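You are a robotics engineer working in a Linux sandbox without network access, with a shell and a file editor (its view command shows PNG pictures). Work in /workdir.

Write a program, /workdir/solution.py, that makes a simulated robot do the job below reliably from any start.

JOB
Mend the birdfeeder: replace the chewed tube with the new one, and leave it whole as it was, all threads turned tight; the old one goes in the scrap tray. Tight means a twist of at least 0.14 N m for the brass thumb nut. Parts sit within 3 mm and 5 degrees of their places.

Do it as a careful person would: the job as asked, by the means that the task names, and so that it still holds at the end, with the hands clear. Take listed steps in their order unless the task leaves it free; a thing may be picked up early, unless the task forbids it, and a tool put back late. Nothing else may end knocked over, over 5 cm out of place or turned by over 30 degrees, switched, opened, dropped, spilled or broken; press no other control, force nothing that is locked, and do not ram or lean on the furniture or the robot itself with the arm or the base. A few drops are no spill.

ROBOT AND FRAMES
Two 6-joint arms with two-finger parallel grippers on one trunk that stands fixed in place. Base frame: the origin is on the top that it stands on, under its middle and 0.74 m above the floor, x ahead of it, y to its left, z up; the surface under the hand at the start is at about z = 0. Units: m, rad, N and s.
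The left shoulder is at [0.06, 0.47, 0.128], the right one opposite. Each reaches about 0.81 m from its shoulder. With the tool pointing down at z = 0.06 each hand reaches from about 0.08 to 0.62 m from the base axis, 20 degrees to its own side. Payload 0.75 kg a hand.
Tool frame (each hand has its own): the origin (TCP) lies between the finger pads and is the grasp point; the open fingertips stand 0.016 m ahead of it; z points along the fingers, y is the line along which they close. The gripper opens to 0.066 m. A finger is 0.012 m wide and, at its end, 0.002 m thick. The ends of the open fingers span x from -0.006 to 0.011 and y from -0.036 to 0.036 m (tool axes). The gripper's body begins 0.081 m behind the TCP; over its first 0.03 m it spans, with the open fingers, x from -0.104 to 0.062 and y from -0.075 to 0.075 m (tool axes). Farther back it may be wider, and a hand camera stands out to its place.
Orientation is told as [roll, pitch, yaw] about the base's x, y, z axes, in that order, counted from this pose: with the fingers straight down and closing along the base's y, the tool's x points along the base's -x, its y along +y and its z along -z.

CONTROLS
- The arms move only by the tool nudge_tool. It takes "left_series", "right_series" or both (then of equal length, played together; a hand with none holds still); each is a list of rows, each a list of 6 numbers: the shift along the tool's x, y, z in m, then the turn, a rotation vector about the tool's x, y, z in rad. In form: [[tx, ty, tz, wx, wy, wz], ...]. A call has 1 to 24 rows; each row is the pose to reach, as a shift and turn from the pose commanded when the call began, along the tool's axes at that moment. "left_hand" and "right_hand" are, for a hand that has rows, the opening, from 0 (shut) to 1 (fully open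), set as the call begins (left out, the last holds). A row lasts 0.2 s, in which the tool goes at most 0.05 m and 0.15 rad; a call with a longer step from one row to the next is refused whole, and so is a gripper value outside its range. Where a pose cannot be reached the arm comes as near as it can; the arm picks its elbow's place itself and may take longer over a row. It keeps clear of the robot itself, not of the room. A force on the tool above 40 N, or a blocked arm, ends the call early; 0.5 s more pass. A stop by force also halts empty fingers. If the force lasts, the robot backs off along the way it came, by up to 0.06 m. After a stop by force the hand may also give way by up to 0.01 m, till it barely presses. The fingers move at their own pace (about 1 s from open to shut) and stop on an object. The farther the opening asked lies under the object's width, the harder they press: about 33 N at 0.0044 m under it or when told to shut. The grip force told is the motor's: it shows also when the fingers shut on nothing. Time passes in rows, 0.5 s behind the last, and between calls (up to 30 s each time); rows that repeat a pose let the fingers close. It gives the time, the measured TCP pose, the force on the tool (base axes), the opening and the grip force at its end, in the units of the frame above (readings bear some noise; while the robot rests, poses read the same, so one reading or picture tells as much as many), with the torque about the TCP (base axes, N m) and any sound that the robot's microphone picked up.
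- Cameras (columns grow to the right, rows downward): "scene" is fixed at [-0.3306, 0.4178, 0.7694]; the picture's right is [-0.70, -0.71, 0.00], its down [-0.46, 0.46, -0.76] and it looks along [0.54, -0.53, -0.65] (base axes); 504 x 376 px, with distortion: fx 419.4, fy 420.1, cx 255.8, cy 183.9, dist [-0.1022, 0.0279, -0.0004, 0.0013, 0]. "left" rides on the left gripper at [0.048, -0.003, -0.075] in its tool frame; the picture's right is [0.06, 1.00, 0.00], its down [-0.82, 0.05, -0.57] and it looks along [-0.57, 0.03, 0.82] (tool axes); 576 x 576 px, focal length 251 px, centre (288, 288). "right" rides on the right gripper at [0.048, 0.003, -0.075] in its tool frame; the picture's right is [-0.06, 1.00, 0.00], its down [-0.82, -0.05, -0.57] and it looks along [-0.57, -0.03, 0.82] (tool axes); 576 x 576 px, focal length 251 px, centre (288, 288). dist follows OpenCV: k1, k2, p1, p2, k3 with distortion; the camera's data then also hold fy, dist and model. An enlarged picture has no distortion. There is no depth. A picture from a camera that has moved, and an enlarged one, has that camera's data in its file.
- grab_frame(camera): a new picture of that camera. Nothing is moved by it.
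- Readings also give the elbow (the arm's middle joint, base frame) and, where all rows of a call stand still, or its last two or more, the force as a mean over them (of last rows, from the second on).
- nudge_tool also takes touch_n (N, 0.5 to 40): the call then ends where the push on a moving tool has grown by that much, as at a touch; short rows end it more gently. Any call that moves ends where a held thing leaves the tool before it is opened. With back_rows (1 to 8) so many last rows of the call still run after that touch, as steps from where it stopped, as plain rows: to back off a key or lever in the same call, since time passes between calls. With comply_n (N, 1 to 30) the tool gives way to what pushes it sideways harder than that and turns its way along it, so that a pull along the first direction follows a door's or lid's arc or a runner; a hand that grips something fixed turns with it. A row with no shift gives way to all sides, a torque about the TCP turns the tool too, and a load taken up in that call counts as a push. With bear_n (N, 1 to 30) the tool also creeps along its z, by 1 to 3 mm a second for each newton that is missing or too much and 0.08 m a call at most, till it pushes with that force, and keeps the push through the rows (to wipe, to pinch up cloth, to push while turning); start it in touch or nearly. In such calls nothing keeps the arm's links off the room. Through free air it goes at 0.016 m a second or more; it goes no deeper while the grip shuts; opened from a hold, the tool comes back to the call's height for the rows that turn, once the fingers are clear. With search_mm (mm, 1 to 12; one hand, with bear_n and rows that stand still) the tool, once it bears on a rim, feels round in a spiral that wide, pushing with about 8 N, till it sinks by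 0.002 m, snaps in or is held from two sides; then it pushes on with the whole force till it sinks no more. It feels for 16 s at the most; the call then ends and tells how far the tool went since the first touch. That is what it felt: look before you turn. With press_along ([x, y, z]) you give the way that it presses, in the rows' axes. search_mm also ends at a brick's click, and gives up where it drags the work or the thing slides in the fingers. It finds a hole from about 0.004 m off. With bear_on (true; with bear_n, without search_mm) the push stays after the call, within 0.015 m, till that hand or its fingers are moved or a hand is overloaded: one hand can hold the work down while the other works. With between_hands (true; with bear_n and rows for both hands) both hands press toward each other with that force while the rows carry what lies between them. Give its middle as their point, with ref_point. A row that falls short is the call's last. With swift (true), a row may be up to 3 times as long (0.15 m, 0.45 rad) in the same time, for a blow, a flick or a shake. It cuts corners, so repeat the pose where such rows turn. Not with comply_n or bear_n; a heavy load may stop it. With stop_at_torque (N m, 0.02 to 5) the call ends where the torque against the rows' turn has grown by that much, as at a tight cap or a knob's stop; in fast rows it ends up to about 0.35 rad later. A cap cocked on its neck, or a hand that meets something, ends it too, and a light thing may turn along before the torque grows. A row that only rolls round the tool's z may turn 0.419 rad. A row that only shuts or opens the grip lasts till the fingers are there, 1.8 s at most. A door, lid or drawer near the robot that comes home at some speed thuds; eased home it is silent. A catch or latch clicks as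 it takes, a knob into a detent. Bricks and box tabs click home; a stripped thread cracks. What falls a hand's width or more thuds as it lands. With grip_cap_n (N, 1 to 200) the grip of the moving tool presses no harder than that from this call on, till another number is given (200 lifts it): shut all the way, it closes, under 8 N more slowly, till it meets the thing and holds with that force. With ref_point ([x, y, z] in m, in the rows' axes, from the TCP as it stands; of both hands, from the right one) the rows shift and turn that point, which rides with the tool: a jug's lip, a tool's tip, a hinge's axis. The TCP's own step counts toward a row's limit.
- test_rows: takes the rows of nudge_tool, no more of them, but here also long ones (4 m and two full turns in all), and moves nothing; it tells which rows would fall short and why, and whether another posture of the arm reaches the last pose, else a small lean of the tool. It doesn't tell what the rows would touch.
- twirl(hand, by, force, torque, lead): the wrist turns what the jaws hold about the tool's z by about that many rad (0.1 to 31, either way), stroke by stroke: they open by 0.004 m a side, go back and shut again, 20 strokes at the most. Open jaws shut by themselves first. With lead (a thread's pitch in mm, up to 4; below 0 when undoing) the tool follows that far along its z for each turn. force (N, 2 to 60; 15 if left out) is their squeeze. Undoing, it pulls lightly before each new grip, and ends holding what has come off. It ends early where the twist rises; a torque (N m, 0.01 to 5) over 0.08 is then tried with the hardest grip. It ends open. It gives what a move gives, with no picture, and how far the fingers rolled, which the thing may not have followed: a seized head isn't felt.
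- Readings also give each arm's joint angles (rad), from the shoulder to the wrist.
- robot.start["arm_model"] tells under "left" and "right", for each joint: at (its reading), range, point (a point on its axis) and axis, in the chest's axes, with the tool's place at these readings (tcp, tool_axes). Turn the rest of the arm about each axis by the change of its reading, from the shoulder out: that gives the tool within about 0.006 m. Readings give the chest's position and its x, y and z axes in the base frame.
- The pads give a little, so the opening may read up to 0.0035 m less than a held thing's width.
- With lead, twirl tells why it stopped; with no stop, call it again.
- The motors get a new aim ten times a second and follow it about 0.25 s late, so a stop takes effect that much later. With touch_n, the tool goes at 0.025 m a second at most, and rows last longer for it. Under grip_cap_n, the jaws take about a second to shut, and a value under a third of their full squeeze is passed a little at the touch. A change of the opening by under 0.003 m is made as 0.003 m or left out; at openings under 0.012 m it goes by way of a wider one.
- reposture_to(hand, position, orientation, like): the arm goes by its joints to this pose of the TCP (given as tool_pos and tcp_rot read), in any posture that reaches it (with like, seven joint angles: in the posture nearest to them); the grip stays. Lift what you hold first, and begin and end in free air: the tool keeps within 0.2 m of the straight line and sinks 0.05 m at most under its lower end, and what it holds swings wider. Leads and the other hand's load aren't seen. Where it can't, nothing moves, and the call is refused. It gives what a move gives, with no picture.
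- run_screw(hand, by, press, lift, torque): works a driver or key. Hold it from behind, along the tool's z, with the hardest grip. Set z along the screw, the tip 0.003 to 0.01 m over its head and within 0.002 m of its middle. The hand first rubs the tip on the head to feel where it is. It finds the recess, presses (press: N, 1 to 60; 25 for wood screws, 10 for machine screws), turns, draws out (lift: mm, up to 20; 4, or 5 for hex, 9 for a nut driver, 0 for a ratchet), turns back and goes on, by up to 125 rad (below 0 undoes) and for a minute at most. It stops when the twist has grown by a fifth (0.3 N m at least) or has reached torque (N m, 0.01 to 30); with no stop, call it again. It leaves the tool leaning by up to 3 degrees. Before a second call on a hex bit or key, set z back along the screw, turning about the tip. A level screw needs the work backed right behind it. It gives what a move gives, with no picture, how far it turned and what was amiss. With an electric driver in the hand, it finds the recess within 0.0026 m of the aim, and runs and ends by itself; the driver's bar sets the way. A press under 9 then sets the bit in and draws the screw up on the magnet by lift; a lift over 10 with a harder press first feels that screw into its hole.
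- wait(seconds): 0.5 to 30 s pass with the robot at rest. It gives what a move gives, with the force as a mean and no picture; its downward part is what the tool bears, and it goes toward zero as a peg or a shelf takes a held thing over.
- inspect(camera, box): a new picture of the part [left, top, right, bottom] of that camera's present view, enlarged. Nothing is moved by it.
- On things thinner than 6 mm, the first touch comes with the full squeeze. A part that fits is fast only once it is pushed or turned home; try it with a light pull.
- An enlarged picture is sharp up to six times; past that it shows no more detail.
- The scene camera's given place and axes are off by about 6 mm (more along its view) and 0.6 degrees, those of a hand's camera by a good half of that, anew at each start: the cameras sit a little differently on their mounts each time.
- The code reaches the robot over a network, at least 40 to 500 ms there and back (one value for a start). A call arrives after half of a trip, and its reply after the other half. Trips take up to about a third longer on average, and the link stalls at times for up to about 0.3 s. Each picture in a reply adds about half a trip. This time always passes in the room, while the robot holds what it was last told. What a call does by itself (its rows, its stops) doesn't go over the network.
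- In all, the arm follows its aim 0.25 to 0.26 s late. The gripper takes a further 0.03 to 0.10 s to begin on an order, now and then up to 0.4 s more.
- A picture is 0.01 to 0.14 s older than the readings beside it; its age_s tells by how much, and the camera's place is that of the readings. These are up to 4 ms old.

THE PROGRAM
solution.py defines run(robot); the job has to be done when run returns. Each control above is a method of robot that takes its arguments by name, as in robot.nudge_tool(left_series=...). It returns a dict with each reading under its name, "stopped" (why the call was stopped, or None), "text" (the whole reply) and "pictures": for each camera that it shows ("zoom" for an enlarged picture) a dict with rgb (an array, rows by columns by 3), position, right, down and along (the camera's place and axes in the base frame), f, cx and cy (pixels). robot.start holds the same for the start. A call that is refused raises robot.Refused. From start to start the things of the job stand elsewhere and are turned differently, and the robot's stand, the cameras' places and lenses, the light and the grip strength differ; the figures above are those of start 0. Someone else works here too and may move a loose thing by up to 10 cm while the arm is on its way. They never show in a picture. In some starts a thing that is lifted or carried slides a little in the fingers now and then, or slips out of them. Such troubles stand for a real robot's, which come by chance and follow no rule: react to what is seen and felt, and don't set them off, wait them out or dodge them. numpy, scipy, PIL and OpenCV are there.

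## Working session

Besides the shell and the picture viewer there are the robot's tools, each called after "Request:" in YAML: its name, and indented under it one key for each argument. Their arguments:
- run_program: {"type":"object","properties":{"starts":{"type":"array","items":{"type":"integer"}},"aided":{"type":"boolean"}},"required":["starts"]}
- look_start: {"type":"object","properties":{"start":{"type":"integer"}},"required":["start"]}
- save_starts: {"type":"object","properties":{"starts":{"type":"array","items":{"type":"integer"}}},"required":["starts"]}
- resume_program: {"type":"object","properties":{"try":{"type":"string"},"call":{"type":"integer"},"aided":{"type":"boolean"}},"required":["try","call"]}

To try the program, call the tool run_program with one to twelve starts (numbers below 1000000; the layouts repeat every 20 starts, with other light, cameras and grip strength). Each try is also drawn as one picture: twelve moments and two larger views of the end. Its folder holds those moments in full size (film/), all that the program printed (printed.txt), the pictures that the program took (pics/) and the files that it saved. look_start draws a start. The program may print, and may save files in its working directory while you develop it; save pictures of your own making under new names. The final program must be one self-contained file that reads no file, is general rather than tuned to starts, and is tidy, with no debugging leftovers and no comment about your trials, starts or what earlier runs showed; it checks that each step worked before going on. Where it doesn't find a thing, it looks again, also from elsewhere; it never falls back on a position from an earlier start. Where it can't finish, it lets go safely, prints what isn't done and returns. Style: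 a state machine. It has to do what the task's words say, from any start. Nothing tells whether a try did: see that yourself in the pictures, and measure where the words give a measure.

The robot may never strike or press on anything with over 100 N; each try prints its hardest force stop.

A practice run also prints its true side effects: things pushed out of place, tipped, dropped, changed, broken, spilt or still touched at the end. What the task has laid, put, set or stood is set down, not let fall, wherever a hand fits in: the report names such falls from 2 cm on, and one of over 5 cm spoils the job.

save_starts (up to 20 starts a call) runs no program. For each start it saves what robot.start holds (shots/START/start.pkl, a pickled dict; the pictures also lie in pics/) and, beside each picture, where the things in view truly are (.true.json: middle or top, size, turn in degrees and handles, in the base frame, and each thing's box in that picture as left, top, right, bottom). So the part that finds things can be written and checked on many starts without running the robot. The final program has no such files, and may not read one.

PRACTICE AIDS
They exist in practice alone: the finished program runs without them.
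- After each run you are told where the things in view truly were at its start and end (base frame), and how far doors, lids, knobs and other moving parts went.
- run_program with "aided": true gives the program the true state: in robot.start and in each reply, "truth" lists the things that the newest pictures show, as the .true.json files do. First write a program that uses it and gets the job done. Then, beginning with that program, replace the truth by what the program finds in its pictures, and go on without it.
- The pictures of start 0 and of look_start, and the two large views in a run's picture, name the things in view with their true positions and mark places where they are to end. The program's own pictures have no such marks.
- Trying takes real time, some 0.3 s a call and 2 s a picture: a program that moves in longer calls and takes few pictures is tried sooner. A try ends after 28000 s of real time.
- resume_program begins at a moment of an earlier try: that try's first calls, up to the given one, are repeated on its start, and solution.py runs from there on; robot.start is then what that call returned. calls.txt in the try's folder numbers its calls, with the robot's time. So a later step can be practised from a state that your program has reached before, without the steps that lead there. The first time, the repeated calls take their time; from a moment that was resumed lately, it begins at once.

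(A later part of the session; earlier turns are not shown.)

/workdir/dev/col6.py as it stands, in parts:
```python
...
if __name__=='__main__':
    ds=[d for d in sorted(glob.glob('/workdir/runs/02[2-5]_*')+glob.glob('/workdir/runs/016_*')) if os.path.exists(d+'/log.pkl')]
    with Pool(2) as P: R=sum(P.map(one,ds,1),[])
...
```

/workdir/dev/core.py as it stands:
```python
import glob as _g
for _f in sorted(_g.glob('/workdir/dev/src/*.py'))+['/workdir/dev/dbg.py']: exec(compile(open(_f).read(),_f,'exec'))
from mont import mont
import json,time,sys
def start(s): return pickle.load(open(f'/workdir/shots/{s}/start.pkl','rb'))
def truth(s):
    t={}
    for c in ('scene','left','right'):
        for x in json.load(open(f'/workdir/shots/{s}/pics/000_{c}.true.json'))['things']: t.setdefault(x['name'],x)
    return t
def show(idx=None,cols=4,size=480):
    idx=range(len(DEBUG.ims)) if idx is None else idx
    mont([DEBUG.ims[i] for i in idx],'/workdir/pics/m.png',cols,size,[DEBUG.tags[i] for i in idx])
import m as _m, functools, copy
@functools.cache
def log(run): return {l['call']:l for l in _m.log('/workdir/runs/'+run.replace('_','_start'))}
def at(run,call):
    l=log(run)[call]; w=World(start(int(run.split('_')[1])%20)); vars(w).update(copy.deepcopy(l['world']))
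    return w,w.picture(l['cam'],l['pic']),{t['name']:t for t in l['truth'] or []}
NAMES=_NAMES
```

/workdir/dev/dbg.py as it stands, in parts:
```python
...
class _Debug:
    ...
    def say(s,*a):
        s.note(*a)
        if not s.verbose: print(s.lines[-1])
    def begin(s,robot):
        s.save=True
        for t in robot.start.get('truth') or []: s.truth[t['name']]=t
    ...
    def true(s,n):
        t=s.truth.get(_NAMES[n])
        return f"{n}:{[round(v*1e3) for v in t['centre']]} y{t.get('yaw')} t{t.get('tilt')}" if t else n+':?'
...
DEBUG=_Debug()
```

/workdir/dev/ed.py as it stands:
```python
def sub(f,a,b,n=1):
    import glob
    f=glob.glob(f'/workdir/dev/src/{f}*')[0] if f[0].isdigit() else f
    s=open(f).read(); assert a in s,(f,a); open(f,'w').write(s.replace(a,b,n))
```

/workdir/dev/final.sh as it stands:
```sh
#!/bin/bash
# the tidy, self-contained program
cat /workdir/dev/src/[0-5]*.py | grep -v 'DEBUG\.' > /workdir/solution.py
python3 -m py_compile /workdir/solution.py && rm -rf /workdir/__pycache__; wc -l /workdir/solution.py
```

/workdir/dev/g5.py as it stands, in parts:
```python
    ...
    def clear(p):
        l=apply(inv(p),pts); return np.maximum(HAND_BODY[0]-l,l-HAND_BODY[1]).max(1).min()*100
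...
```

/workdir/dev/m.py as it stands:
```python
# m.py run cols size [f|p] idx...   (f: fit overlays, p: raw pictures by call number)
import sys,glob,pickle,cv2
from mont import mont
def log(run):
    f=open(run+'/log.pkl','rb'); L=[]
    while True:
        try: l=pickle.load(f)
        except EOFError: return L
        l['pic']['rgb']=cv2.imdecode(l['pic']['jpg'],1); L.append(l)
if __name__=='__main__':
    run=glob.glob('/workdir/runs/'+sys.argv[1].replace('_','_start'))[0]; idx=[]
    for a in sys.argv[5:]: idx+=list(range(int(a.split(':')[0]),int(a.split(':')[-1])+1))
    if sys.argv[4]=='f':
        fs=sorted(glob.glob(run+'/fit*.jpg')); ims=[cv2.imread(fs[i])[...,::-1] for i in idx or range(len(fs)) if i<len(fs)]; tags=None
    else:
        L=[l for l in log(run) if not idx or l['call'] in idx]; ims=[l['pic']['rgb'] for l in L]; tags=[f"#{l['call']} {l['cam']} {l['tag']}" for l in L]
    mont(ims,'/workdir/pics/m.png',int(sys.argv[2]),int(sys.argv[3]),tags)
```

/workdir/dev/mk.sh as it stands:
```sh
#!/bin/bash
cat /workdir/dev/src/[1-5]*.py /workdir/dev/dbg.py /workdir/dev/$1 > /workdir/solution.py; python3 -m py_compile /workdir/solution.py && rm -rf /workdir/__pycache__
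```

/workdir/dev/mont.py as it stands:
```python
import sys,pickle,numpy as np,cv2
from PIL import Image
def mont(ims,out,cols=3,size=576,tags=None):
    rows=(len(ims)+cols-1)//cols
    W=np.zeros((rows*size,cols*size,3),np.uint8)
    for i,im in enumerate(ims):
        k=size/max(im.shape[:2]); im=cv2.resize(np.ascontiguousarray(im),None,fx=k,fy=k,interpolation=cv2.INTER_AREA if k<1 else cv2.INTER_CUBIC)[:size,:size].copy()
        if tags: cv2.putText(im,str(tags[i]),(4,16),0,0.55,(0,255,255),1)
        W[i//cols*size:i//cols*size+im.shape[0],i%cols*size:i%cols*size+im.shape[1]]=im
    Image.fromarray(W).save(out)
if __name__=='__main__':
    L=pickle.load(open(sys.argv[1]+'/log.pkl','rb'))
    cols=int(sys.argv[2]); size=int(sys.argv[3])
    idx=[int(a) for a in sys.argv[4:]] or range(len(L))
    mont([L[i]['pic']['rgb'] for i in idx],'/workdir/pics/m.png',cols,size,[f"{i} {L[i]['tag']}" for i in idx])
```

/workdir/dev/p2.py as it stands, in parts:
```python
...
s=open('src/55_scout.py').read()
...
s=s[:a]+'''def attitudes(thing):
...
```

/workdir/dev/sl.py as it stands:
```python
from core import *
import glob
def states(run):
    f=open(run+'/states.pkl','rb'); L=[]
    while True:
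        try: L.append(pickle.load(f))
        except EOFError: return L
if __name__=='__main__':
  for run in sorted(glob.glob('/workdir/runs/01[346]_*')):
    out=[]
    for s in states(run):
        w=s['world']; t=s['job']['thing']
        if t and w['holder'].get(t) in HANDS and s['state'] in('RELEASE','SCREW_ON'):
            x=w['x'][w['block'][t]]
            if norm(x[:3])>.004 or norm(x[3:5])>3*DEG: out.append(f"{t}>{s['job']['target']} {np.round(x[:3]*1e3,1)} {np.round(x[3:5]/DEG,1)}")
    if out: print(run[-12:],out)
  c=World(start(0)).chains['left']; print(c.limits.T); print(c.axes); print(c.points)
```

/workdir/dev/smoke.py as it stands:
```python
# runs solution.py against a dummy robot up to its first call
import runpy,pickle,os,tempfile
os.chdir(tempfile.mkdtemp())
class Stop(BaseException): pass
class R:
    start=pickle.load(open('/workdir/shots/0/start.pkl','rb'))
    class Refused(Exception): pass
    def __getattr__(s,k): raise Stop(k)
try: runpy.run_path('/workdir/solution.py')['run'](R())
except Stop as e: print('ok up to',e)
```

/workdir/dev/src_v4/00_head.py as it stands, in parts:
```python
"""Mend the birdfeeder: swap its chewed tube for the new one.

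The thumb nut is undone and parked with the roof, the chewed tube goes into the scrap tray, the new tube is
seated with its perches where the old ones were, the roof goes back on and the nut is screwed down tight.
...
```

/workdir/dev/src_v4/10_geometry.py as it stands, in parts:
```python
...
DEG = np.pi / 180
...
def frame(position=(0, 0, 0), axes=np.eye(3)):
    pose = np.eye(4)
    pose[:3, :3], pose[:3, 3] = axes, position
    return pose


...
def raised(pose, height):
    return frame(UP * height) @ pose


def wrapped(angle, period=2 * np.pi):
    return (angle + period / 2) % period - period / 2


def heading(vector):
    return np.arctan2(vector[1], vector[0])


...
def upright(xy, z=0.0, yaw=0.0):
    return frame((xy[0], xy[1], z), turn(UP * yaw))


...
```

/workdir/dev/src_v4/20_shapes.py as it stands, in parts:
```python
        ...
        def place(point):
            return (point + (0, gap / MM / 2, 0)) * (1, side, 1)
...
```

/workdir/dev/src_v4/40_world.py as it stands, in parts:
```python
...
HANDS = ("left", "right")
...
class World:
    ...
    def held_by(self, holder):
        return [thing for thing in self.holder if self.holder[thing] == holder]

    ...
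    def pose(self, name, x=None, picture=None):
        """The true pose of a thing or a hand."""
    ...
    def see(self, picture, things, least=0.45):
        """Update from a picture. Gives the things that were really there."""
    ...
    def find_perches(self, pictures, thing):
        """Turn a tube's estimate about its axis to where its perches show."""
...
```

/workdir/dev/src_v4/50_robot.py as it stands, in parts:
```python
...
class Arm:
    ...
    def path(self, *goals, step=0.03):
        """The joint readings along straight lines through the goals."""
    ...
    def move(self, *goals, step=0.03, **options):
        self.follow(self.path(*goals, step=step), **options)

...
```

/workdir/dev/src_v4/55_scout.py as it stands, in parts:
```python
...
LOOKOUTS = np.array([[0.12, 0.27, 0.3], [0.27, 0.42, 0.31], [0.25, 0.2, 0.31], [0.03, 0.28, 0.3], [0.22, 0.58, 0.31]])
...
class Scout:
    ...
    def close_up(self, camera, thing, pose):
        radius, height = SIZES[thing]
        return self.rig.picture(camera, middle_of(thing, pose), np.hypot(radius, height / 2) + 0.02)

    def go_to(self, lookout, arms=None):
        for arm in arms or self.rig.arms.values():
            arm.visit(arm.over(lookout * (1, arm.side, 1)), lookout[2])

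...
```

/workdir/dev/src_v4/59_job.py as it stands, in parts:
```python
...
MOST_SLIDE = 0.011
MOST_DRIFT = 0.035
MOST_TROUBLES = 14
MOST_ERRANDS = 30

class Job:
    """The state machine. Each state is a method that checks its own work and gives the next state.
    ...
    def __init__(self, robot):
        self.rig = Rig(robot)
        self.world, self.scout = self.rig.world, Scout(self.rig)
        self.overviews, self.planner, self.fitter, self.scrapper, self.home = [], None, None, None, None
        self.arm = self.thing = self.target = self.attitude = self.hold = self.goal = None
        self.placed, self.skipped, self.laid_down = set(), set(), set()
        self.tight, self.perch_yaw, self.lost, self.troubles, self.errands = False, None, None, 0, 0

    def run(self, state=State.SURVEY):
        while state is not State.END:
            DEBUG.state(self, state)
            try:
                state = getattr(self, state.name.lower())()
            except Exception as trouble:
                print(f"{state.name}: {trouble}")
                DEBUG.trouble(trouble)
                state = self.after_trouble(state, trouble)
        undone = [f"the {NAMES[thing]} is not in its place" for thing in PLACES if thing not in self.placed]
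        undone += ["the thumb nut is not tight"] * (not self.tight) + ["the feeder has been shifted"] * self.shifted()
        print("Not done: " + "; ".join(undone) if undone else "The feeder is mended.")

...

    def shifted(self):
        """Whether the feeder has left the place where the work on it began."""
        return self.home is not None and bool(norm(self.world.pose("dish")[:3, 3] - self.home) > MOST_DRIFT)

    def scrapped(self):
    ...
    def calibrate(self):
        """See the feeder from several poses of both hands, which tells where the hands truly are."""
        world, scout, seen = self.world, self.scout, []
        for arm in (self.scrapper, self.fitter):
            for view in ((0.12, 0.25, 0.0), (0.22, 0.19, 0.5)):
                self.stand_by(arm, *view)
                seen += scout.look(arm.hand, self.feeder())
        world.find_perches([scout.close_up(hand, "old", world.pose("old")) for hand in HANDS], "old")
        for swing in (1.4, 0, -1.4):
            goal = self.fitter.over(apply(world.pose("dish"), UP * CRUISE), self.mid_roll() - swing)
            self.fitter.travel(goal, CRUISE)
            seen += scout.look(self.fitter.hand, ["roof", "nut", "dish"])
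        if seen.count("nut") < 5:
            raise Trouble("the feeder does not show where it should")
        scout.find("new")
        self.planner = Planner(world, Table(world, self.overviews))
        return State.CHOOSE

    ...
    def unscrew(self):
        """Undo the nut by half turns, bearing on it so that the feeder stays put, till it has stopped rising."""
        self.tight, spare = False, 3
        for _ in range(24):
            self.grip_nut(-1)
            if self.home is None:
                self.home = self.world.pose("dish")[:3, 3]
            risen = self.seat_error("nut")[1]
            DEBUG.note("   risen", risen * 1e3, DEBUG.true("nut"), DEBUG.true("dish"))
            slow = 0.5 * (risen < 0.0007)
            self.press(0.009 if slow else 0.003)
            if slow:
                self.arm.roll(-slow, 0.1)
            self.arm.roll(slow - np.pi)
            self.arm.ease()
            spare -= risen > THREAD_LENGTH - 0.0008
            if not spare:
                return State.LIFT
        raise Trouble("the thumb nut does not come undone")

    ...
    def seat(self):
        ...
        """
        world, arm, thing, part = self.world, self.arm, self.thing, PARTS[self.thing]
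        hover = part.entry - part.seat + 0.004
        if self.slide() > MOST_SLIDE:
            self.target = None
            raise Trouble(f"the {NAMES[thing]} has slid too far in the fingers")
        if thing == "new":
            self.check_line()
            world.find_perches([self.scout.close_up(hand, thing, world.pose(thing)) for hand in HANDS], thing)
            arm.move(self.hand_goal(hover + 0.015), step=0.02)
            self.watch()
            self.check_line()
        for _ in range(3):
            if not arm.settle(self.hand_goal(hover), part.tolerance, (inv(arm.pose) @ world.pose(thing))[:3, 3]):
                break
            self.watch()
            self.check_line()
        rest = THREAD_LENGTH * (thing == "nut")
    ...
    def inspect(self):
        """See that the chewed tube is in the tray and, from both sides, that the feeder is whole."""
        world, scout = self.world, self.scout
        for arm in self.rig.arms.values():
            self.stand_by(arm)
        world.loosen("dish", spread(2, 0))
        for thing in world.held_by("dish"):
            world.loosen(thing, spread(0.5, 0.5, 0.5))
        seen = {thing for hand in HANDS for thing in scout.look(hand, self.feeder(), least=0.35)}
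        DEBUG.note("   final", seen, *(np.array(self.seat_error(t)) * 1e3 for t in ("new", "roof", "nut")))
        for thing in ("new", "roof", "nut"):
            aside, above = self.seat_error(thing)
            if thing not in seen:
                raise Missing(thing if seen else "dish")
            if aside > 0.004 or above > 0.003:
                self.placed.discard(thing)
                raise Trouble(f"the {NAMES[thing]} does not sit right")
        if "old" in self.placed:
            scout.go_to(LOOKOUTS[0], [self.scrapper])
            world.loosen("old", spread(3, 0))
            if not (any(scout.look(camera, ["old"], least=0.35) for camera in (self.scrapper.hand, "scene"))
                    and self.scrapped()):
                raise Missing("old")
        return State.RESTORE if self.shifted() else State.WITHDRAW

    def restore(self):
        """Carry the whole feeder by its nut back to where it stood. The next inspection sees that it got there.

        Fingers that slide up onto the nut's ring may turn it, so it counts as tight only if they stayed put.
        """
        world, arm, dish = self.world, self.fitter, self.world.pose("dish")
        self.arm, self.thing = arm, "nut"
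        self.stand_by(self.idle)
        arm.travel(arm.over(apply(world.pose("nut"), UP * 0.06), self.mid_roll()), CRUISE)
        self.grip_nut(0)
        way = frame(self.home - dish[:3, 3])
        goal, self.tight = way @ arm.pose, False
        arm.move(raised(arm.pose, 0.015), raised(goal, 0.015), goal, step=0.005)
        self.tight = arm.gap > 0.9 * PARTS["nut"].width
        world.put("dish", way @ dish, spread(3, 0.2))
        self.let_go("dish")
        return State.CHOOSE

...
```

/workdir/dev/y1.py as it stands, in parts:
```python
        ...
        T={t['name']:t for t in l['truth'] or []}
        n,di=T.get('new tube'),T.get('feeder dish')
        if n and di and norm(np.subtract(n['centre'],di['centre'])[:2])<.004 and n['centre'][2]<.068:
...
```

View /workdir/pics/m.png

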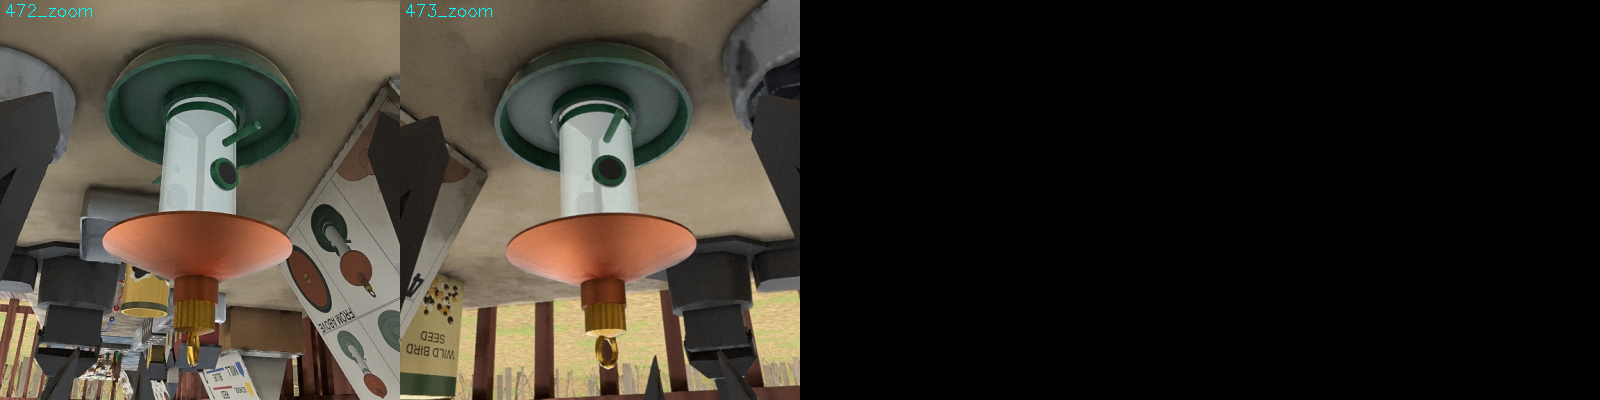

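```bash
cd /workdir/dev; cat > y3.py <<'EOF'
from core import *
from sl import states
import glob,os
def half(a): return (a+90)%180-90
out=[]
for d in sorted(glob.glob('/workdir/runs/02[2345]_*')+glob.glob('/workdir/runs/03[0245]_*')):
    run=os.path.basename(d).replace('_start','_')
    if not os.path.exists(d+'/log.pkl'): continue
    L=log(run); c=[k for k,l in L.items() if l['tag'].startswith('INSPECT')][:2]
    u=[k for k,l in L.items() if l['tag'].startswith('UNSCREW')][:2]
    if len(c)<2 or not u: log.cache_clear(); continue
    try:
        w0,_,t0=at(run,u[1]); w,p0,t=at(run,c[0]); w1,p1,t1=at(run,c[1]); t.update(t1)
        if 'new tube' not in t: log.cache_clear(); continue
        things=['dish']+w.held_by('dish'); before=heading(w.pose('new')[:,0])/DEG
        for p in (p0,p1): w.see(p,things,.35)
        w.find_perches([p0,p1],'new'); y=heading(w.pose('new')[:,0])/DEG
        h=heading(w0.pose('old')[:,0])/DEG
        out.append((run,half(h-t0['chewed tube']['yaw']),half(y-t['new tube']['yaw']),half(y-h),half(t['feeder dish']['yaw']-t0['feeder dish']['yaw'])))
    except Exception as e: print(run,'ERR',repr(e)[:80])
    log.cache_clear(); DEBUG.ims.clear()
a=np.array([o[1:] for o in out]); print(len(a)); 
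for i,n in enumerate(('home err','end err','measured turn','true dish turn')): print(n,np.round(a[:,i]).astype(int))
EOF
timeout 560 python3 y3.py
```

```text
25
home err [ 2  0 -2  0  2  0 -2  0 -2 -2 -2  0 -2  0  0  2 -2 -2  2  2  0 -2  0  0  0]
end err [-2 -1 -2  1 -1  1 -2  0 -2  0 -1 -1  2  1  2  0  0  0  2 -1 -1  0  2  0  0]
measured turn [-11 -18   8   0  -6   3  -3  -2   0  -1   0  -3   4  -3   2  -4   0   3  -5  -5  -2   3   3  -4 -11]
true dish turn [ -8   0   7  -1  -3   1  -4  -2  -1  -3  -1  -2   0  -3   0  -2  -2   1  -5  -3  -2   1   1  -4 -13]
```

```bash
cd /workdir/dev; cat > y4.py <<'EOF'
from core import *
import glob,os
def half(a): return (a+90)%180-90
for d in sorted(glob.glob('/workdir/runs/02[2345]_*')+glob.glob('/workdir/runs/03[0245]_*')):
    run=os.path.basename(d).replace('_start','_')
    if not os.path.exists(d+'/log.pkl'): continue
    L=log(run); seq=[]; on=False
    for k,l in L.items():
        t={x['name']:x for x in l['truth'] or []}
        on|=l['tag'].startswith('RELEASE new')
        if on and 'new tube' in t and 'feeder dish' in t:
            v=round(half(t['new tube']['yaw']-t['feeder dish']['yaw']))
            if not seq or abs(seq[-1][2]-v)>1: seq.append((k,l['tag'],v))
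    if seq and abs(seq[-1][2])>2: print(run,seq[-5:])
    log.cache_clear()
EOF
timeout 560 python3 y4.py
```

```text
022_103 [(354, 'RELEASE new', -17)]
```

```bash
cd /workdir/dev; sed -n '/^def upright/,/^$/p;/^def frame/,/^$/p;/^def wrapped/,/^$/p;/^def heading/,/^$/p' src/10_geometry.py
PYTHONPATH=. python3 - <<'EOF'
from ed import sub
sub('59','MOST_DRIFT = 0.035\n','MOST_DRIFT = 0.035\nMOST_TURN = 18 * DEG\n')
sub('59','''        self.tight, self.perch_yaw, self.lost, self.troubles, self.errands = False, None, None, 0, 0
''','''        self.tight, self.perch_yaw, self.turned = False, None, 0.0
        self.lost, self.troubles, self.errands = None, 0, 0
''')
sub('59','["the feeder has been shifted"] * self.shifted()','["the feeder is out of place"] * self.displaced()')
sub('59','''    def shifted(self):
        """Whether the feeder has left the place where the work on it began."""
        return self.home is not None and bool(norm(self.world.pose("dish")[:3, 3] - self.home) > MOST_DRIFT)
''','''    def displaced(self):
        """Whether the feeder has been shifted or turned since the work on it began."""
        if self.home is None:
            return False
        return bool(norm((self.world.pose("dish") - self.home)[:2, 3]) > MOST_DRIFT or abs(self.turned) > MOST_TURN)
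''')
sub('59','''                self.home = self.world.pose("dish")[:3, 3]
''','''                self.home = upright(self.world.pose("dish")[:2, 3], yaw=heading(self.world.pose("old")[:, 0]))
''')
sub('59','''        """See that the chewed tube is in the tray and, from both sides, that the feeder is whole."""
''','''        """See that the chewed tube is in the tray and, from both sides, that the feeder is whole and in its place.

        The dish is round, so it is the perches that tell whether the feeder has turned along with the nut.
        """
''')
sub('59','''        if "old" in self.placed:
            scout.go_to(LOOKOUTS[0], [self.scrapper])
''','''        scout.find_perches("new")
        self.turned = wrapped(2 * heading((inv(self.home) @ world.pose("new"))[:, 0])) / 2
        if "old" in self.placed:
            scout.go_to(LOOKOUTS[0], [self.scrapper])
''')
sub('59','State.RESTORE if self.shifted() else','State.RESTORE if self.displaced() else')
sub('59','''        """Carry the whole feeder by its nut back to where it stood. The next inspection sees that it got there.
''','''        """Lift the whole feeder by its nut and set it down as it stood. The next inspection sees that it got there.
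''')
sub('59','''        way = frame(self.home - dish[:3, 3])
        goal, self.tight = way @ arm.pose, False
        arm.move(raised(arm.pose, 0.015), raised(goal, 0.015), goal, step=0.005)
''','''        way = upright(self.home[:2, 3], yaw=-self.turned) @ inv(upright(dish[:2, 3]))
        goal, self.tight = way @ arm.pose, False
        arm.move(raised(arm.pose, 0.015), step=0.005)
        arm.move(raised(goal, 0.015), goal, step=0.005)
''')
sub('59','''        world.find_perches([scout.close_up(hand, "old", world.pose("old")) for hand in HANDS], "old")
''','''        scout.find_perches("old")
''')
sub('59','''            world.find_perches([self.scout.close_up(hand, thing, world.pose(thing)) for hand in HANDS], thing)
''','''            self.scout.find_perches(thing)
''')
sub('55','''    def go_to(self, lookout, arms=None):
''','''    def find_perches(self, tube):
        """See with both hands which way a tube's perches point."""
        self.world.find_perches([self.close_up(hand, tube, self.world.pose(tube)) for hand in HANDS], tube)

    def go_to(self, lookout, arms=None):
''')
EOF
grep -n "self.home\|shifted()" src/*.py
cat > e14.py <<'EOF'

def run(robot):
    DEBUG.begin(robot); job=Job(robot)
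    rnd=np.random.default_rng(int(robot.start['pictures']['scene']['rgb'].sum())%100000)
    inspect0=Job.inspect; homes=[]
    def inspect(s):
        if not homes:
            homes.append(s.home); y=rnd.choice((-1,1))*rnd.uniform(30,60); d=.05*s.fitter.side*(rnd.random()<.4)
            s.home=frame((0,d,0))@s.home@upright((0,0),yaw=y*DEG); DEBUG.say('ASK',float(y),float(d))
        else: s.home=homes[0]
        r=inspect0(s); DEBUG.say('INSPECT',r.name,float(s.turned/DEG),DEBUG.true('dish'),DEBUG.true('nut'))
        return r
    Job.inspect=inspect
    job.run()
EOF
./mk.sh e14.py; python3 smoke.py 2>&1 | tail -3
```

```text
def frame(position=(0, 0, 0), axes=np.eye(3)):
    pose = np.eye(4)
    pose[:3, :3], pose[:3, 3] = axes, position
    return pose

def wrapped(angle, period=2 * np.pi):
    return (angle + period / 2) % period - period / 2

def heading(vector):
    return np.arctan2(vector[1], vector[0])

def upright(xy, z=0.0, yaw=0.0):
    return frame((xy[0], xy[1], z), turn(UP * yaw))

src/59_job.py:26:        self.overviews, self.planner, self.fitter, self.scrapper, self.home = [], None, None, None, None
src/59_job.py:78:        if self.home is None:
src/59_job.py:80:        return bool(norm((self.world.pose("dish") - self.home)[:2, 3]) > MOST_DRIFT or abs(self.turned) > MOST_TURN)
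src/59_job.py:344:            if self.home is None:
src/59_job.py:345:                self.home = upright(self.world.pose("dish")[:2, 3], yaw=heading(self.world.pose("old")[:, 0]))
src/59_job.py:520:        self.turned = wrapped(2 * heading((inv(self.home) @ world.pose("new"))[:, 0])) / 2
src/59_job.py:539:        way = upright(self.home[:2, 3], yaw=-self.turned) @ inv(upright(dish[:2, 3]))
ok up to nudge_tool
```

```bash
cd /workdir/dev; PYTHONPATH=. python3 - <<'EOF'
from ed import sub
sub('59','wrapped(2 * heading((inv(self.home) @ world.pose("new"))[:, 0])) / 2','wrapped(heading(world.pose("new")[:, 0]) - heading(self.home[:, 0]), np.pi)')
EOF
./mk.sh e14.py; python3 smoke.py 2>&1 | tail -1
```

```text
ok up to nudge_tool
```

Request:
run_program:
  starts: [652,645,663,677]
  aided: true

```text
start 652: the program ran to its end; ended at 791 s after 436 calls; force stops 0; side effects: none; picture: runs/045_start652/film.png
truly, at the start (base frame, m): new tube middle [0.153, 0.238, 0.06], turned -163.0 degrees; feeder roof middle [0.15, 0.03, 0.142], turned -90.0 degrees; brass thumb nut middle [0.15, 0.03, 0.184], turned -90.0 degrees; chewed tube middle [0.15, 0.03, 0.066], turned -90.0 degrees; scrap top [0.15, -0.24, 0.004], turned -90.0 degrees; feeder leaflet middle [0.409, -0.088, 0.133], turned -79.0 degrees; feeder dish middle [0.15, 0.03, 0.086], turned -90.0 degrees; scrap tray middle [0.15, -0.24, 0.02], turned -90.0 degrees; bird seed carton middle [0.53, 0.4, 0.095], turned -78.0 degrees
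truly, at the end (base frame, m): new tube middle [0.148, 0.028, 0.066], turned -86.0 degrees; feeder roof middle [0.148, 0.028, 0.142], turned -94.0 degrees; brass thumb nut middle [0.147, 0.028, 0.184], turned 155.0 degrees; chewed tube middle [0.15, -0.235, 0.064], turned -150.0 degrees; scrap top [0.15, -0.24, 0.004], turned -90.0 degrees; bird seed carton middle [0.53, 0.4, 0.095], turned -78.0 degrees; scrap tray middle [0.15, -0.24, 0.02], turned -90.0 degrees; feeder leaflet middle [0.409, -0.088, 0.133], turned -79.0 degrees
   twists [0.19, 0.18, 0.25, 0.25]
The thumb nut took a twist of 0.25 N m.
ASK -30.804 0.050
INSPECT RESTORE 25.428 dish:[154, 23, 86] y-94.0 t0 nut:[154, 23, 184] y147.0 t0
INSPECT RESTORE -32.816 dish:[149, 79, 86] y-119.0 t0 nut:[149, 79, 184] y122.0 t0
INSPECT WITHDRAW 1.826 dish:[147, 28, 86] y-86.0 t0 nut:[147, 28, 184] y155.0 t0
The feeder is mended.

start 645: the program ran to its end; ended at 878 s after 489 calls; force stops 0; side effects: none; picture: runs/045_start645/film.png
truly, at the start (base frame, m): new tube middle [0.212, 0.237, 0.06], turned 24.0 degrees; feeder roof middle [0.15, 0.03, 0.142], turned -90.0 degrees; brass thumb nut middle [0.15, 0.03, 0.184], turned -90.0 degrees; chewed tube middle [0.15, 0.03, 0.066], turned -90.0 degrees; scrap top [0.15, -0.24, 0.004], turned -90.0 degrees; feeder leaflet middle [0.464, -0.065, 0.133], turned -78.0 degrees; scrap tray middle [0.15, -0.24, 0.02], turned -90.0 degrees; feeder dish middle [0.15, 0.03, 0.086], turned -90.0 degrees; bird seed carton middle [0.53, 0.4, 0.095], turned -78.0 degrees
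truly, at the end (base frame, m): new tube middle [0.142, 0.03, 0.066], turned 88.0 degrees; feeder roof middle [0.142, 0.029, 0.142], turned -101.0 degrees; brass thumb nut middle [0.142, 0.029, 0.184], turned 150.0 degrees; chewed tube middle [0.153, -0.239, 0.064], turned -135.0 degrees; scrap top [0.15, -0.24, 0.004], turned -90.0 degrees; bird seed carton middle [0.53, 0.4, 0.095], turned -78.0 degrees; scrap tray middle [0.15, -0.24, 0.02], turned -90.0 degrees
REACH: the roof is not where it was
   twists [0.13, 0.18, 0.25, 0.22, 0.16, 0.02, 0.04, 0.09]
   twists [0.34, 0.37]
The thumb nut took a twist of 0.34 N m.
ASK -39.400 0.050
INSPECT RESTORE 36.846 dish:[151, 35, 86] y-93.0 t0 nut:[151, 35, 184] y149.0 t0
INSPECT RESTORE -39.448 dish:[143, 78, 86] y-132.0 t0 nut:[143, 78, 184] y111.0 t0
INSPECT WITHDRAW -4.021 dish:[142, 29, 86] y-92.0 t0 nut:[142, 29, 184] y150.0 t0
The feeder is mended.

start 663: the program ran to its end; ended at 794 s after 428 calls; force stops 0; side effects: none; picture: runs/045_start663/film.png
truly, at the start (base frame, m): new tube middle [0.252, 0.225, 0.06], turned 147.0 degrees; feeder roof middle [0.15, 0.03, 0.142], turned -90.0 degrees; brass thumb nut middle [0.15, 0.03, 0.184], turned -90.0 degrees; chewed tube middle [0.15, 0.03, 0.066], turned -90.0 degrees; scrap top [0.15, -0.24, 0.004], turned -90.0 degrees; feeder leaflet middle [0.454, -0.069, 0.133], turned -87.0 degrees; feeder dish middle [0.15, 0.03, 0.086], turned -90.0 degrees; scrap tray middle [0.15, -0.24, 0.02], turned -90.0 degrees; bird seed carton middle [0.53, 0.4, 0.095], turned -78.0 degrees
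truly, at the end (base frame, m): new tube middle [0.149, 0.029, 0.066], turned 90.0 degrees; feeder roof middle [0.149, 0.029, 0.142], turned -98.0 degrees; brass thumb nut middle [0.149, 0.03, 0.184], turned -43.0 degrees; chewed tube middle [0.151, -0.237, 0.064], turned -120.0 degrees; scrap top [0.15, -0.24, 0.004], turned -90.0 degrees; bird seed carton middle [0.53, 0.4, 0.095], turned -78.0 degrees; scrap tray middle [0.15, -0.24, 0.02], turned -90.0 degrees
   twists [0.2, 0.15, 0.24, 0.26, 0.26]
The thumb nut took a twist of 0.26 N m.
ASK 40.722 0.050
INSPECT RESTORE -42.662 dish:[151, 28, 86] y-90.0 t0 nut:[151, 28, 184] y-44.0 t0
INSPECT RESTORE 42.459 dish:[148, 79, 86] y-48.0 t0 nut:[148, 79, 184] y-1.0 t0
INSPECT WITHDRAW 0.246 dish:[149, 30, 86] y-90.0 t0 nut:[149, 30, 184] y-43.0 t0
The feeder is mended.

start 677: the program ran to its end; ended at 844 s after 456 calls; force stops 0; side effects: none; picture: runs/045_start677/film.png
truly, at the start (base frame, m): new tube middle [0.087, 0.207, 0.06], turned 41.0 degrees; feeder roof middle [0.15, 0.03, 0.142], turned -90.0 degrees; brass thumb nut middle [0.15, 0.03, 0.184], turned -90.0 degrees; chewed tube middle [0.15, 0.03, 0.066], turned -90.0 degrees; scrap top [0.15, -0.24, 0.004], turned -90.0 degrees; feeder leaflet middle [0.429, 0.047, 0.133], turned -82.0 degrees; feeder dish middle [0.15, 0.03, 0.086], turned -90.0 degrees; scrap tray middle [0.15, -0.24, 0.02], turned -90.0 degrees; bird seed carton middle [0.53, 0.4, 0.095], turned -78.0 degrees
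truly, at the end (base frame, m): new tube middle [0.15, 0.027, 0.066], turned 86.0 degrees; feeder roof middle [0.15, 0.027, 0.142], turned -104.0 degrees; brass thumb nut middle [0.15, 0.028, 0.184], turned 145.0 degrees; chewed tube middle [0.153, -0.238, 0.064], turned -76.0 degrees; scrap top [0.15, -0.24, 0.004], turned -90.0 degrees; bird seed carton middle [0.53, 0.4, 0.095], turned -78.0 degrees; scrap tray middle [0.15, -0.24, 0.02], turned -90.0 degrees
REACH: the roof is not where it was
   twists [0.16, 0.18, 0.24, 0.26, 0.3]
The thumb nut took a twist of 0.26 N m.
ASK -34.190 0.000
INSPECT RESTORE 35.333 dish:[153, 26, 86] y-92.0 t0 nut:[153, 26, 184] y147.0 t0
INSPECT RESTORE -33.145 dish:[149, 31, 86] y-128.0 t0 nut:[149, 31, 184] y112.0 t0
INSPECT WITHDRAW -3.881 dish:[150, 28, 86] y-95.0 t0 nut:[150, 28, 184] y145.0 t0
The feeder is mended.
```

```bash
cd /workdir/dev; ./final.sh; python3 smoke.py | tail -1; cp ../solution.py final_v5.py; rm -rf src_v5; cp -r src src_v5; grep -c DEBUG ../solution.py; awk 'length>120' ../solution.py | wc -l; python3 -m pyflakes ../solution.py 2>&1 | head -5; grep -n "truth\|open(" ../solution.py; diff final_v4.py ../solution.py | grep '^>' | cut -c1-125
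```

```text
1905 /workdir/solution.py
ok up to nudge_tool
0
0
python3.13: No module named pyflakes
>     def find_perches(self, tube):
>         """See with both hands which way a tube's perches point."""
>         self.world.find_perches([self.close_up(hand, tube, self.world.pose(tube)) for hand in HANDS], tube)
> 
> MOST_TURN = 18 * DEG
>         self.tight, self.perch_yaw, self.turned = False, None, 0.0
>         self.lost, self.troubles, self.errands = None, 0, 0
>         undone += ["the thumb nut is not tight"] * (not self.tight) + ["the feeder is out of place"] * self.displaced()
>     def displaced(self):
>         """Whether the feeder has been shifted or turned since the work on it began."""
>         if self.home is None:
>             return False
>         return bool(norm((self.world.pose("dish") - self.home)[:2, 3]) > MOST_DRIFT or abs(self.turned) > MOST_TURN)
>         scout.find_perches("old")
>                 self.home = upright(self.world.pose("dish")[:2, 3], yaw=heading(self.world.pose("old")[:, 0]))
>             self.scout.find_perches(thing)
>         """See that the chewed tube is in the tray and, from both sides, that the feeder is whole and in its place.
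> 
>         The dish is round, so it is the perches that tell whether the feeder has turned along with the nut.
>         """
>         scout.find_perches("new")
>         self.turned = wrapped(heading(world.pose("new")[:, 0]) - heading(self.home[:, 0]), np.pi)
>         return State.RESTORE if self.displaced() else State.WITHDRAW
>         """Lift the whole feeder by its nut and set it down as it stood. The next inspection sees that it got there.
>         way = upright(self.home[:2, 3], yaw=-self.turned) @ inv(upright(dish[:2, 3]))
>         arm.move(raised(arm.pose, 0.015), step=0.005)
>         arm.move(raised(goal, 0.015), goal, step=0.005)
```

Request:
run_program:
  starts: [8000,8101,8202,8303,8404,8505,8606,8707,8808,8909]

```text
start 8000: the program ran to its end; ended at 747 s after 400 calls; force stops 0; side effects: none; picture: runs/046_start8000/film.png
truly, at the start (base frame, m): new tube middle [0.173, 0.26, 0.06], turned -116.0 degrees; feeder roof middle [0.15, 0.03, 0.142], turned -90.0 degrees; brass thumb nut middle [0.15, 0.03, 0.184], turned -90.0 degrees; chewed tube middle [0.15, 0.03, 0.066], turned -90.0 degrees; scrap top [0.15, -0.24, 0.004], turned -90.0 degrees; feeder leaflet middle [0.462, -0.042, 0.133], turned -73.0 degrees; feeder dish middle [0.15, 0.03, 0.086], turned -90.0 degrees; scrap tray middle [0.15, -0.24, 0.02], turned -90.0 degrees; bird seed carton middle [0.53, 0.4, 0.095], turned -78.0 degrees
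truly, at the end (base frame, m): new tube middle [0.153, 0.027, 0.066], turned -90.0 degrees; feeder roof middle [0.152, 0.027, 0.142], turned -98.0 degrees; brass thumb nut middle [0.152, 0.027, 0.184], turned 157.0 degrees; chewed tube middle [0.151, -0.234, 0.064], turned -135.0 degrees; scrap top [0.15, -0.24, 0.004], turned -90.0 degrees; bird seed carton middle [0.53, 0.4, 0.095], turned -78.0 degrees; scrap tray middle [0.15, -0.24, 0.02], turned -90.0 degrees
The thumb nut took a twist of 0.28 N m.
The feeder is mended.

start 8101: the program ran to its end; ended at 642 s after 383 calls; force stops 0; side effects: none; picture: runs/046_start8101/film.png
truly, at the start (base frame, m): new tube middle [0.239, 0.269, 0.06], turned 43.0 degrees; feeder roof middle [0.15, 0.08, 0.142], turned -90.0 degrees; brass thumb nut middle [0.15, 0.08, 0.184], turned -90.0 degrees; chewed tube middle [0.15, 0.08, 0.066], turned -90.0 degrees; scrap top [0.15, -0.19, 0.004], turned -90.0 degrees; feeder leaflet middle [0.441, 0.068, 0.133], turned -94.0 degrees; bird seed carton middle [0.53, 0.45, 0.095], turned -78.0 degrees; feeder dish middle [0.15, 0.08, 0.086], turned -90.0 degrees; scrap tray middle [0.15, -0.19, 0.02], turned -90.0 degrees
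truly, at the end (base frame, m): new tube middle [0.152, 0.077, 0.066], turned 88.0 degrees; feeder roof middle [0.152, 0.077, 0.142], turned -99.0 degrees; brass thumb nut middle [0.152, 0.078, 0.184], turned -47.0 degrees; chewed tube middle [0.15, -0.186, 0.064], turned -134.0 degrees; scrap top [0.15, -0.19, 0.004], turned -90.0 degrees; bird seed carton middle [0.53, 0.45, 0.095], turned -78.0 degrees; scrap tray middle [0.15, -0.19, 0.02], turned -90.0 degrees
The thumb nut took a twist of 0.32 N m.
The feeder is mended.

start 8202: the program ran to its end; ended at 710 s after 399 calls; force stops 0; side effects: none; picture: runs/046_start8202/film.png
truly, at the start (base frame, m): new tube middle [0.132, 0.183, 0.06], turned -172.0 degrees; feeder roof middle [0.15, 0.03, 0.142], turned -90.0 degrees; brass thumb nut middle [0.15, 0.03, 0.184], turned -90.0 degrees; chewed tube middle [0.15, 0.03, 0.066], turned -90.0 degrees; scrap top [0.15, -0.24, 0.004], turned -90.0 degrees; feeder leaflet middle [0.469, 0.068, 0.133], turned -81.0 degrees; feeder dish middle [0.15, 0.03, 0.086], turned -90.0 degrees; scrap tray middle [0.15, -0.24, 0.02], turned -90.0 degrees; bird seed carton middle [0.53, 0.4, 0.095], turned -78.0 degrees
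truly, at the end (base frame, m): new tube middle [0.154, 0.019, 0.066], turned 87.0 degrees; feeder roof middle [0.154, 0.02, 0.142], turned -103.0 degrees; brass thumb nut middle [0.154, 0.02, 0.184], turned 131.0 degrees; chewed tube middle [0.152, -0.237, 0.064], turned -121.0 degrees; scrap top [0.15, -0.24, 0.004], turned -90.0 degrees; bird seed carton middle [0.53, 0.4, 0.095], turned -78.0 degrees; scrap tray middle [0.15, -0.24, 0.02], turned -90.0 degrees
The thumb nut took a twist of 0.25 N m.
The feeder is mended.

start 8303: the program ran to its end; ended at 668 s after 387 calls; force stops 0; side effects: none; picture: runs/046_start8303/film.png
truly, at the start (base frame, m): new tube middle [0.252, 0.225, 0.06], turned 147.0 degrees; feeder roof middle [0.15, 0.03, 0.142], turned -90.0 degrees; brass thumb nut middle [0.15, 0.03, 0.184], turned -90.0 degrees; chewed tube middle [0.15, 0.03, 0.066], turned -90.0 degrees; scrap top [0.15, -0.24, 0.004], turned -90.0 degrees; feeder leaflet middle [0.454, -0.069, 0.133], turned -87.0 degrees; feeder dish middle [0.15, 0.03, 0.086], turned -90.0 degrees; scrap tray middle [0.15, -0.24, 0.02], turned -90.0 degrees; bird seed carton middle [0.53, 0.4, 0.095], turned -78.0 degrees
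truly, at the end (base frame, m): new tube middle [0.151, 0.026, 0.066], turned 84.0 degrees; feeder roof middle [0.152, 0.026, 0.142], turned -99.0 degrees; brass thumb nut middle [0.151, 0.026, 0.184], turned -30.0 degrees; chewed tube middle [0.151, -0.237, 0.064], turned -136.0 degrees; scrap top [0.15, -0.24, 0.004], turned -90.0 degrees; bird seed carton middle [0.53, 0.4, 0.095], turned -78.0 degrees; scrap tray middle [0.15, -0.24, 0.02], turned -90.0 degrees
The thumb nut took a twist of 0.25 N m.
The feeder is mended.

start 8404: the program ran to its end; ended at 659 s after 386 calls; force stops 0; side effects: none; picture: runs/046_start8404/film.png
truly, at the start (base frame, m): new tube middle [0.107, -0.271, 0.06], turned 69.0 degrees; feeder roof middle [0.15, -0.03, 0.142], turned 90.0 degrees; brass thumb nut middle [0.15, -0.03, 0.184], turned 90.0 degrees; chewed tube middle [0.15, -0.03, 0.066], turned 90.0 degrees; scrap top [0.15, 0.24, 0.004], turned 90.0 degrees; feeder dish middle [0.15, -0.03, 0.086], turned 90.0 degrees; scrap tray middle [0.15, 0.24, 0.02], turned 90.0 degrees
truly, at the end (base frame, m): new tube middle [0.154, -0.027, 0.066], turned 89.0 degrees; feeder roof middle [0.154, -0.027, 0.142], turned 95.0 degrees; brass thumb nut middle [0.154, -0.028, 0.184], turned 127.0 degrees; chewed tube middle [0.153, 0.239, 0.064], turned 135.0 degrees; scrap top [0.15, 0.24, 0.004], turned 90.0 degrees; scrap tray middle [0.15, 0.24, 0.02], turned 90.0 degrees
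The thumb nut took a twist of 0.30 N m.
The feeder is mended.

start 8505: the program ran to its end; ended at 711 s after 414 calls; force stops 0; side effects: none; picture: runs/046_start8505/film.png
truly, at the start (base frame, m): new tube middle [0.212, 0.237, 0.06], turned 24.0 degrees; feeder roof middle [0.15, 0.03, 0.142], turned -90.0 degrees; brass thumb nut middle [0.15, 0.03, 0.184], turned -90.0 degrees; chewed tube middle [0.15, 0.03, 0.066], turned -90.0 degrees; scrap top [0.15, -0.24, 0.004], turned -90.0 degrees; feeder leaflet middle [0.464, -0.065, 0.133], turned -78.0 degrees; feeder dish middle [0.15, 0.03, 0.086], turned -90.0 degrees; scrap tray middle [0.15, -0.24, 0.02], turned -90.0 degrees; bird seed carton middle [0.53, 0.4, 0.095], turned -78.0 degrees
truly, at the end (base frame, m): new tube middle [0.154, 0.028, 0.066], turned 89.0 degrees; feeder roof middle [0.154, 0.027, 0.142], turned -100.0 degrees; brass thumb nut middle [0.154, 0.027, 0.184], turned 150.0 degrees; chewed tube middle [0.153, -0.237, 0.064], turned -135.0 degrees; scrap top [0.15, -0.24, 0.004], turned -90.0 degrees; bird seed carton middle [0.53, 0.4, 0.095], turned -78.0 degrees; scrap tray middle [0.15, -0.24, 0.02], turned -90.0 degrees
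The thumb nut took a twist of 0.27 N m.
The feeder is mended.

start 8606: the program ran to its end; ended at 645 s after 388 calls; force stops 0; side effects: none; picture: runs/046_start8606/film.png
truly, at the start (base frame, m): new tube middle [0.209, 0.198, 0.06], turned -42.0 degrees; feeder roof middle [0.15, 0.03, 0.142], turned -90.0 degrees; brass thumb nut middle [0.15, 0.03, 0.184], turned -90.0 degrees; chewed tube middle [0.15, 0.03, 0.066], turned -90.0 degrees; scrap top [0.15, -0.24, 0.004], turned -90.0 degrees; feeder leaflet middle [0.45, -0.056, 0.133], turned -74.0 degrees; feeder dish middle [0.15, 0.03, 0.086], turned -90.0 degrees; scrap tray middle [0.15, -0.24, 0.02], turned -90.0 degrees
truly, at the end (base frame, m): new tube middle [0.152, 0.035, 0.066], turned -89.0 degrees; feeder roof middle [0.152, 0.035, 0.142], turned -97.0 degrees; brass thumb nut middle [0.152, 0.034, 0.184], turned 140.0 degrees; chewed tube middle [0.149, -0.236, 0.064], turned -135.0 degrees; scrap top [0.15, -0.24, 0.004], turned -90.0 degrees; bird seed carton middle [0.53, 0.4, 0.095], turned -78.0 degrees; scrap tray middle [0.15, -0.24, 0.02], turned -90.0 degrees
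The thumb nut took a twist of 0.26 N m.
The feeder is mended.

start 8707: the program ran to its end; ended at 787 s after 414 calls; force stops 0; side effects: none; picture: runs/046_start8707/film.png
truly, at the start (base frame, m): new tube middle [0.217, 0.278, 0.06], turned 87.0 degrees; feeder roof middle [0.15, 0.03, 0.142], turned -90.0 degrees; brass thumb nut middle [0.15, 0.03, 0.184], turned -90.0 degrees; chewed tube middle [0.15, 0.03, 0.066], turned -90.0 degrees; scrap top [0.15, -0.24, 0.004], turned -90.0 degrees; feeder leaflet middle [0.425, 0.033, 0.133], turned -107.0 degrees; feeder dish middle [0.15, 0.03, 0.086], turned -90.0 degrees; scrap tray middle [0.15, -0.24, 0.02], turned -90.0 degrees; bird seed carton middle [0.53, 0.4, 0.095], turned -78.0 degrees
truly, at the end (base frame, m): new tube middle [0.152, 0.029, 0.066], turned 88.0 degrees; feeder roof middle [0.153, 0.028, 0.142], turned -100.0 degrees; brass thumb nut middle [0.152, 0.029, 0.184], turned 147.0 degrees; chewed tube middle [0.151, -0.237, 0.064], turned -120.0 degrees; scrap top [0.15, -0.24, 0.004], turned -90.0 degrees; bird seed carton middle [0.53, 0.4, 0.095], turned -78.0 degrees; scrap tray middle [0.15, -0.24, 0.02], turned -90.0 degrees
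The thumb nut took a twist of 0.33 N m.
The feeder is mended.

start 8808: the program ran to its end; ended at 712 s after 389 calls; force stops 0; side effects: none; picture: runs/046_start8808/film.png
truly, at the start (base frame, m): new tube middle [0.071, 0.273, 0.06], turned -56.0 degrees; feeder roof middle [0.15, 0.08, 0.142], turned -90.0 degrees; brass thumb nut middle [0.15, 0.08, 0.184], turned -90.0 degrees; chewed tube middle [0.15, 0.08, 0.066], turned -90.0 degrees; scrap top [0.15, -0.19, 0.004], turned -90.0 degrees; feeder leaflet middle [0.461, 0.1, 0.133], turned -104.0 degrees; bird seed carton middle [0.53, 0.45, 0.095], turned -78.0 degrees; feeder dish middle [0.15, 0.08, 0.086], turned -90.0 degrees; scrap tray middle [0.15, -0.19, 0.02], turned -90.0 degrees
truly, at the end (base frame, m): new tube middle [0.154, 0.074, 0.066], turned 88.0 degrees; feeder roof middle [0.154, 0.075, 0.142], turned -99.0 degrees; brass thumb nut middle [0.154, 0.075, 0.184], turned -31.0 degrees; chewed tube middle [0.151, -0.187, 0.064], turned -105.0 degrees; scrap top [0.15, -0.19, 0.004], turned -90.0 degrees; bird seed carton middle [0.53, 0.45, 0.095], turned -78.0 degrees; scrap tray middle [0.15, -0.19, 0.02], turned -90.0 degrees; feeder leaflet middle [0.461, 0.1, 0.133], turned -104.0 degrees
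The thumb nut took a twist of 0.31 N m.
The feeder is mended.

start 8909: the program ran to its end; ended at 753 s after 408 calls; force stops 0; side effects: none; picture: runs/046_start8909/film.png
truly, at the start (base frame, m): new tube middle [0.08, 0.189, 0.06], turned 158.0 degrees; feeder roof middle [0.15, 0.03, 0.142], turned -90.0 degrees; brass thumb nut middle [0.15, 0.03, 0.184], turned -90.0 degrees; chewed tube middle [0.15, 0.03, 0.066], turned -90.0 degrees; scrap top [0.15, -0.24, 0.004], turned -90.0 degrees; feeder leaflet middle [0.429, 0.028, 0.133], turned -94.0 degrees; feeder dish middle [0.15, 0.03, 0.086], turned -90.0 degrees; scrap tray middle [0.15, -0.24, 0.02], turned -90.0 degrees; bird seed carton middle [0.53, 0.4, 0.095], turned -78.0 degrees
truly, at the end (base frame, m): new tube middle [0.157, 0.02, 0.066], turned -100.0 degrees; feeder roof middle [0.157, 0.019, 0.142], turned -102.0 degrees; brass thumb nut middle [0.157, 0.019, 0.184], turned 124.0 degrees; chewed tube middle [0.151, -0.238, 0.064], turned -120.0 degrees; scrap top [0.15, -0.24, 0.004], turned -90.0 degrees; bird seed carton middle [0.53, 0.4, 0.095], turned -78.0 degrees; scrap tray middle [0.15, -0.24, 0.02], turned -90.0 degrees
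The thumb nut took a twist of 0.30 N m.
The feeder is mended.
```

```bash
cd /workdir; cmp solution.py dev/final_v5.py && echo "solution.py is the final build"
```

```text
solution.py is the final build
```

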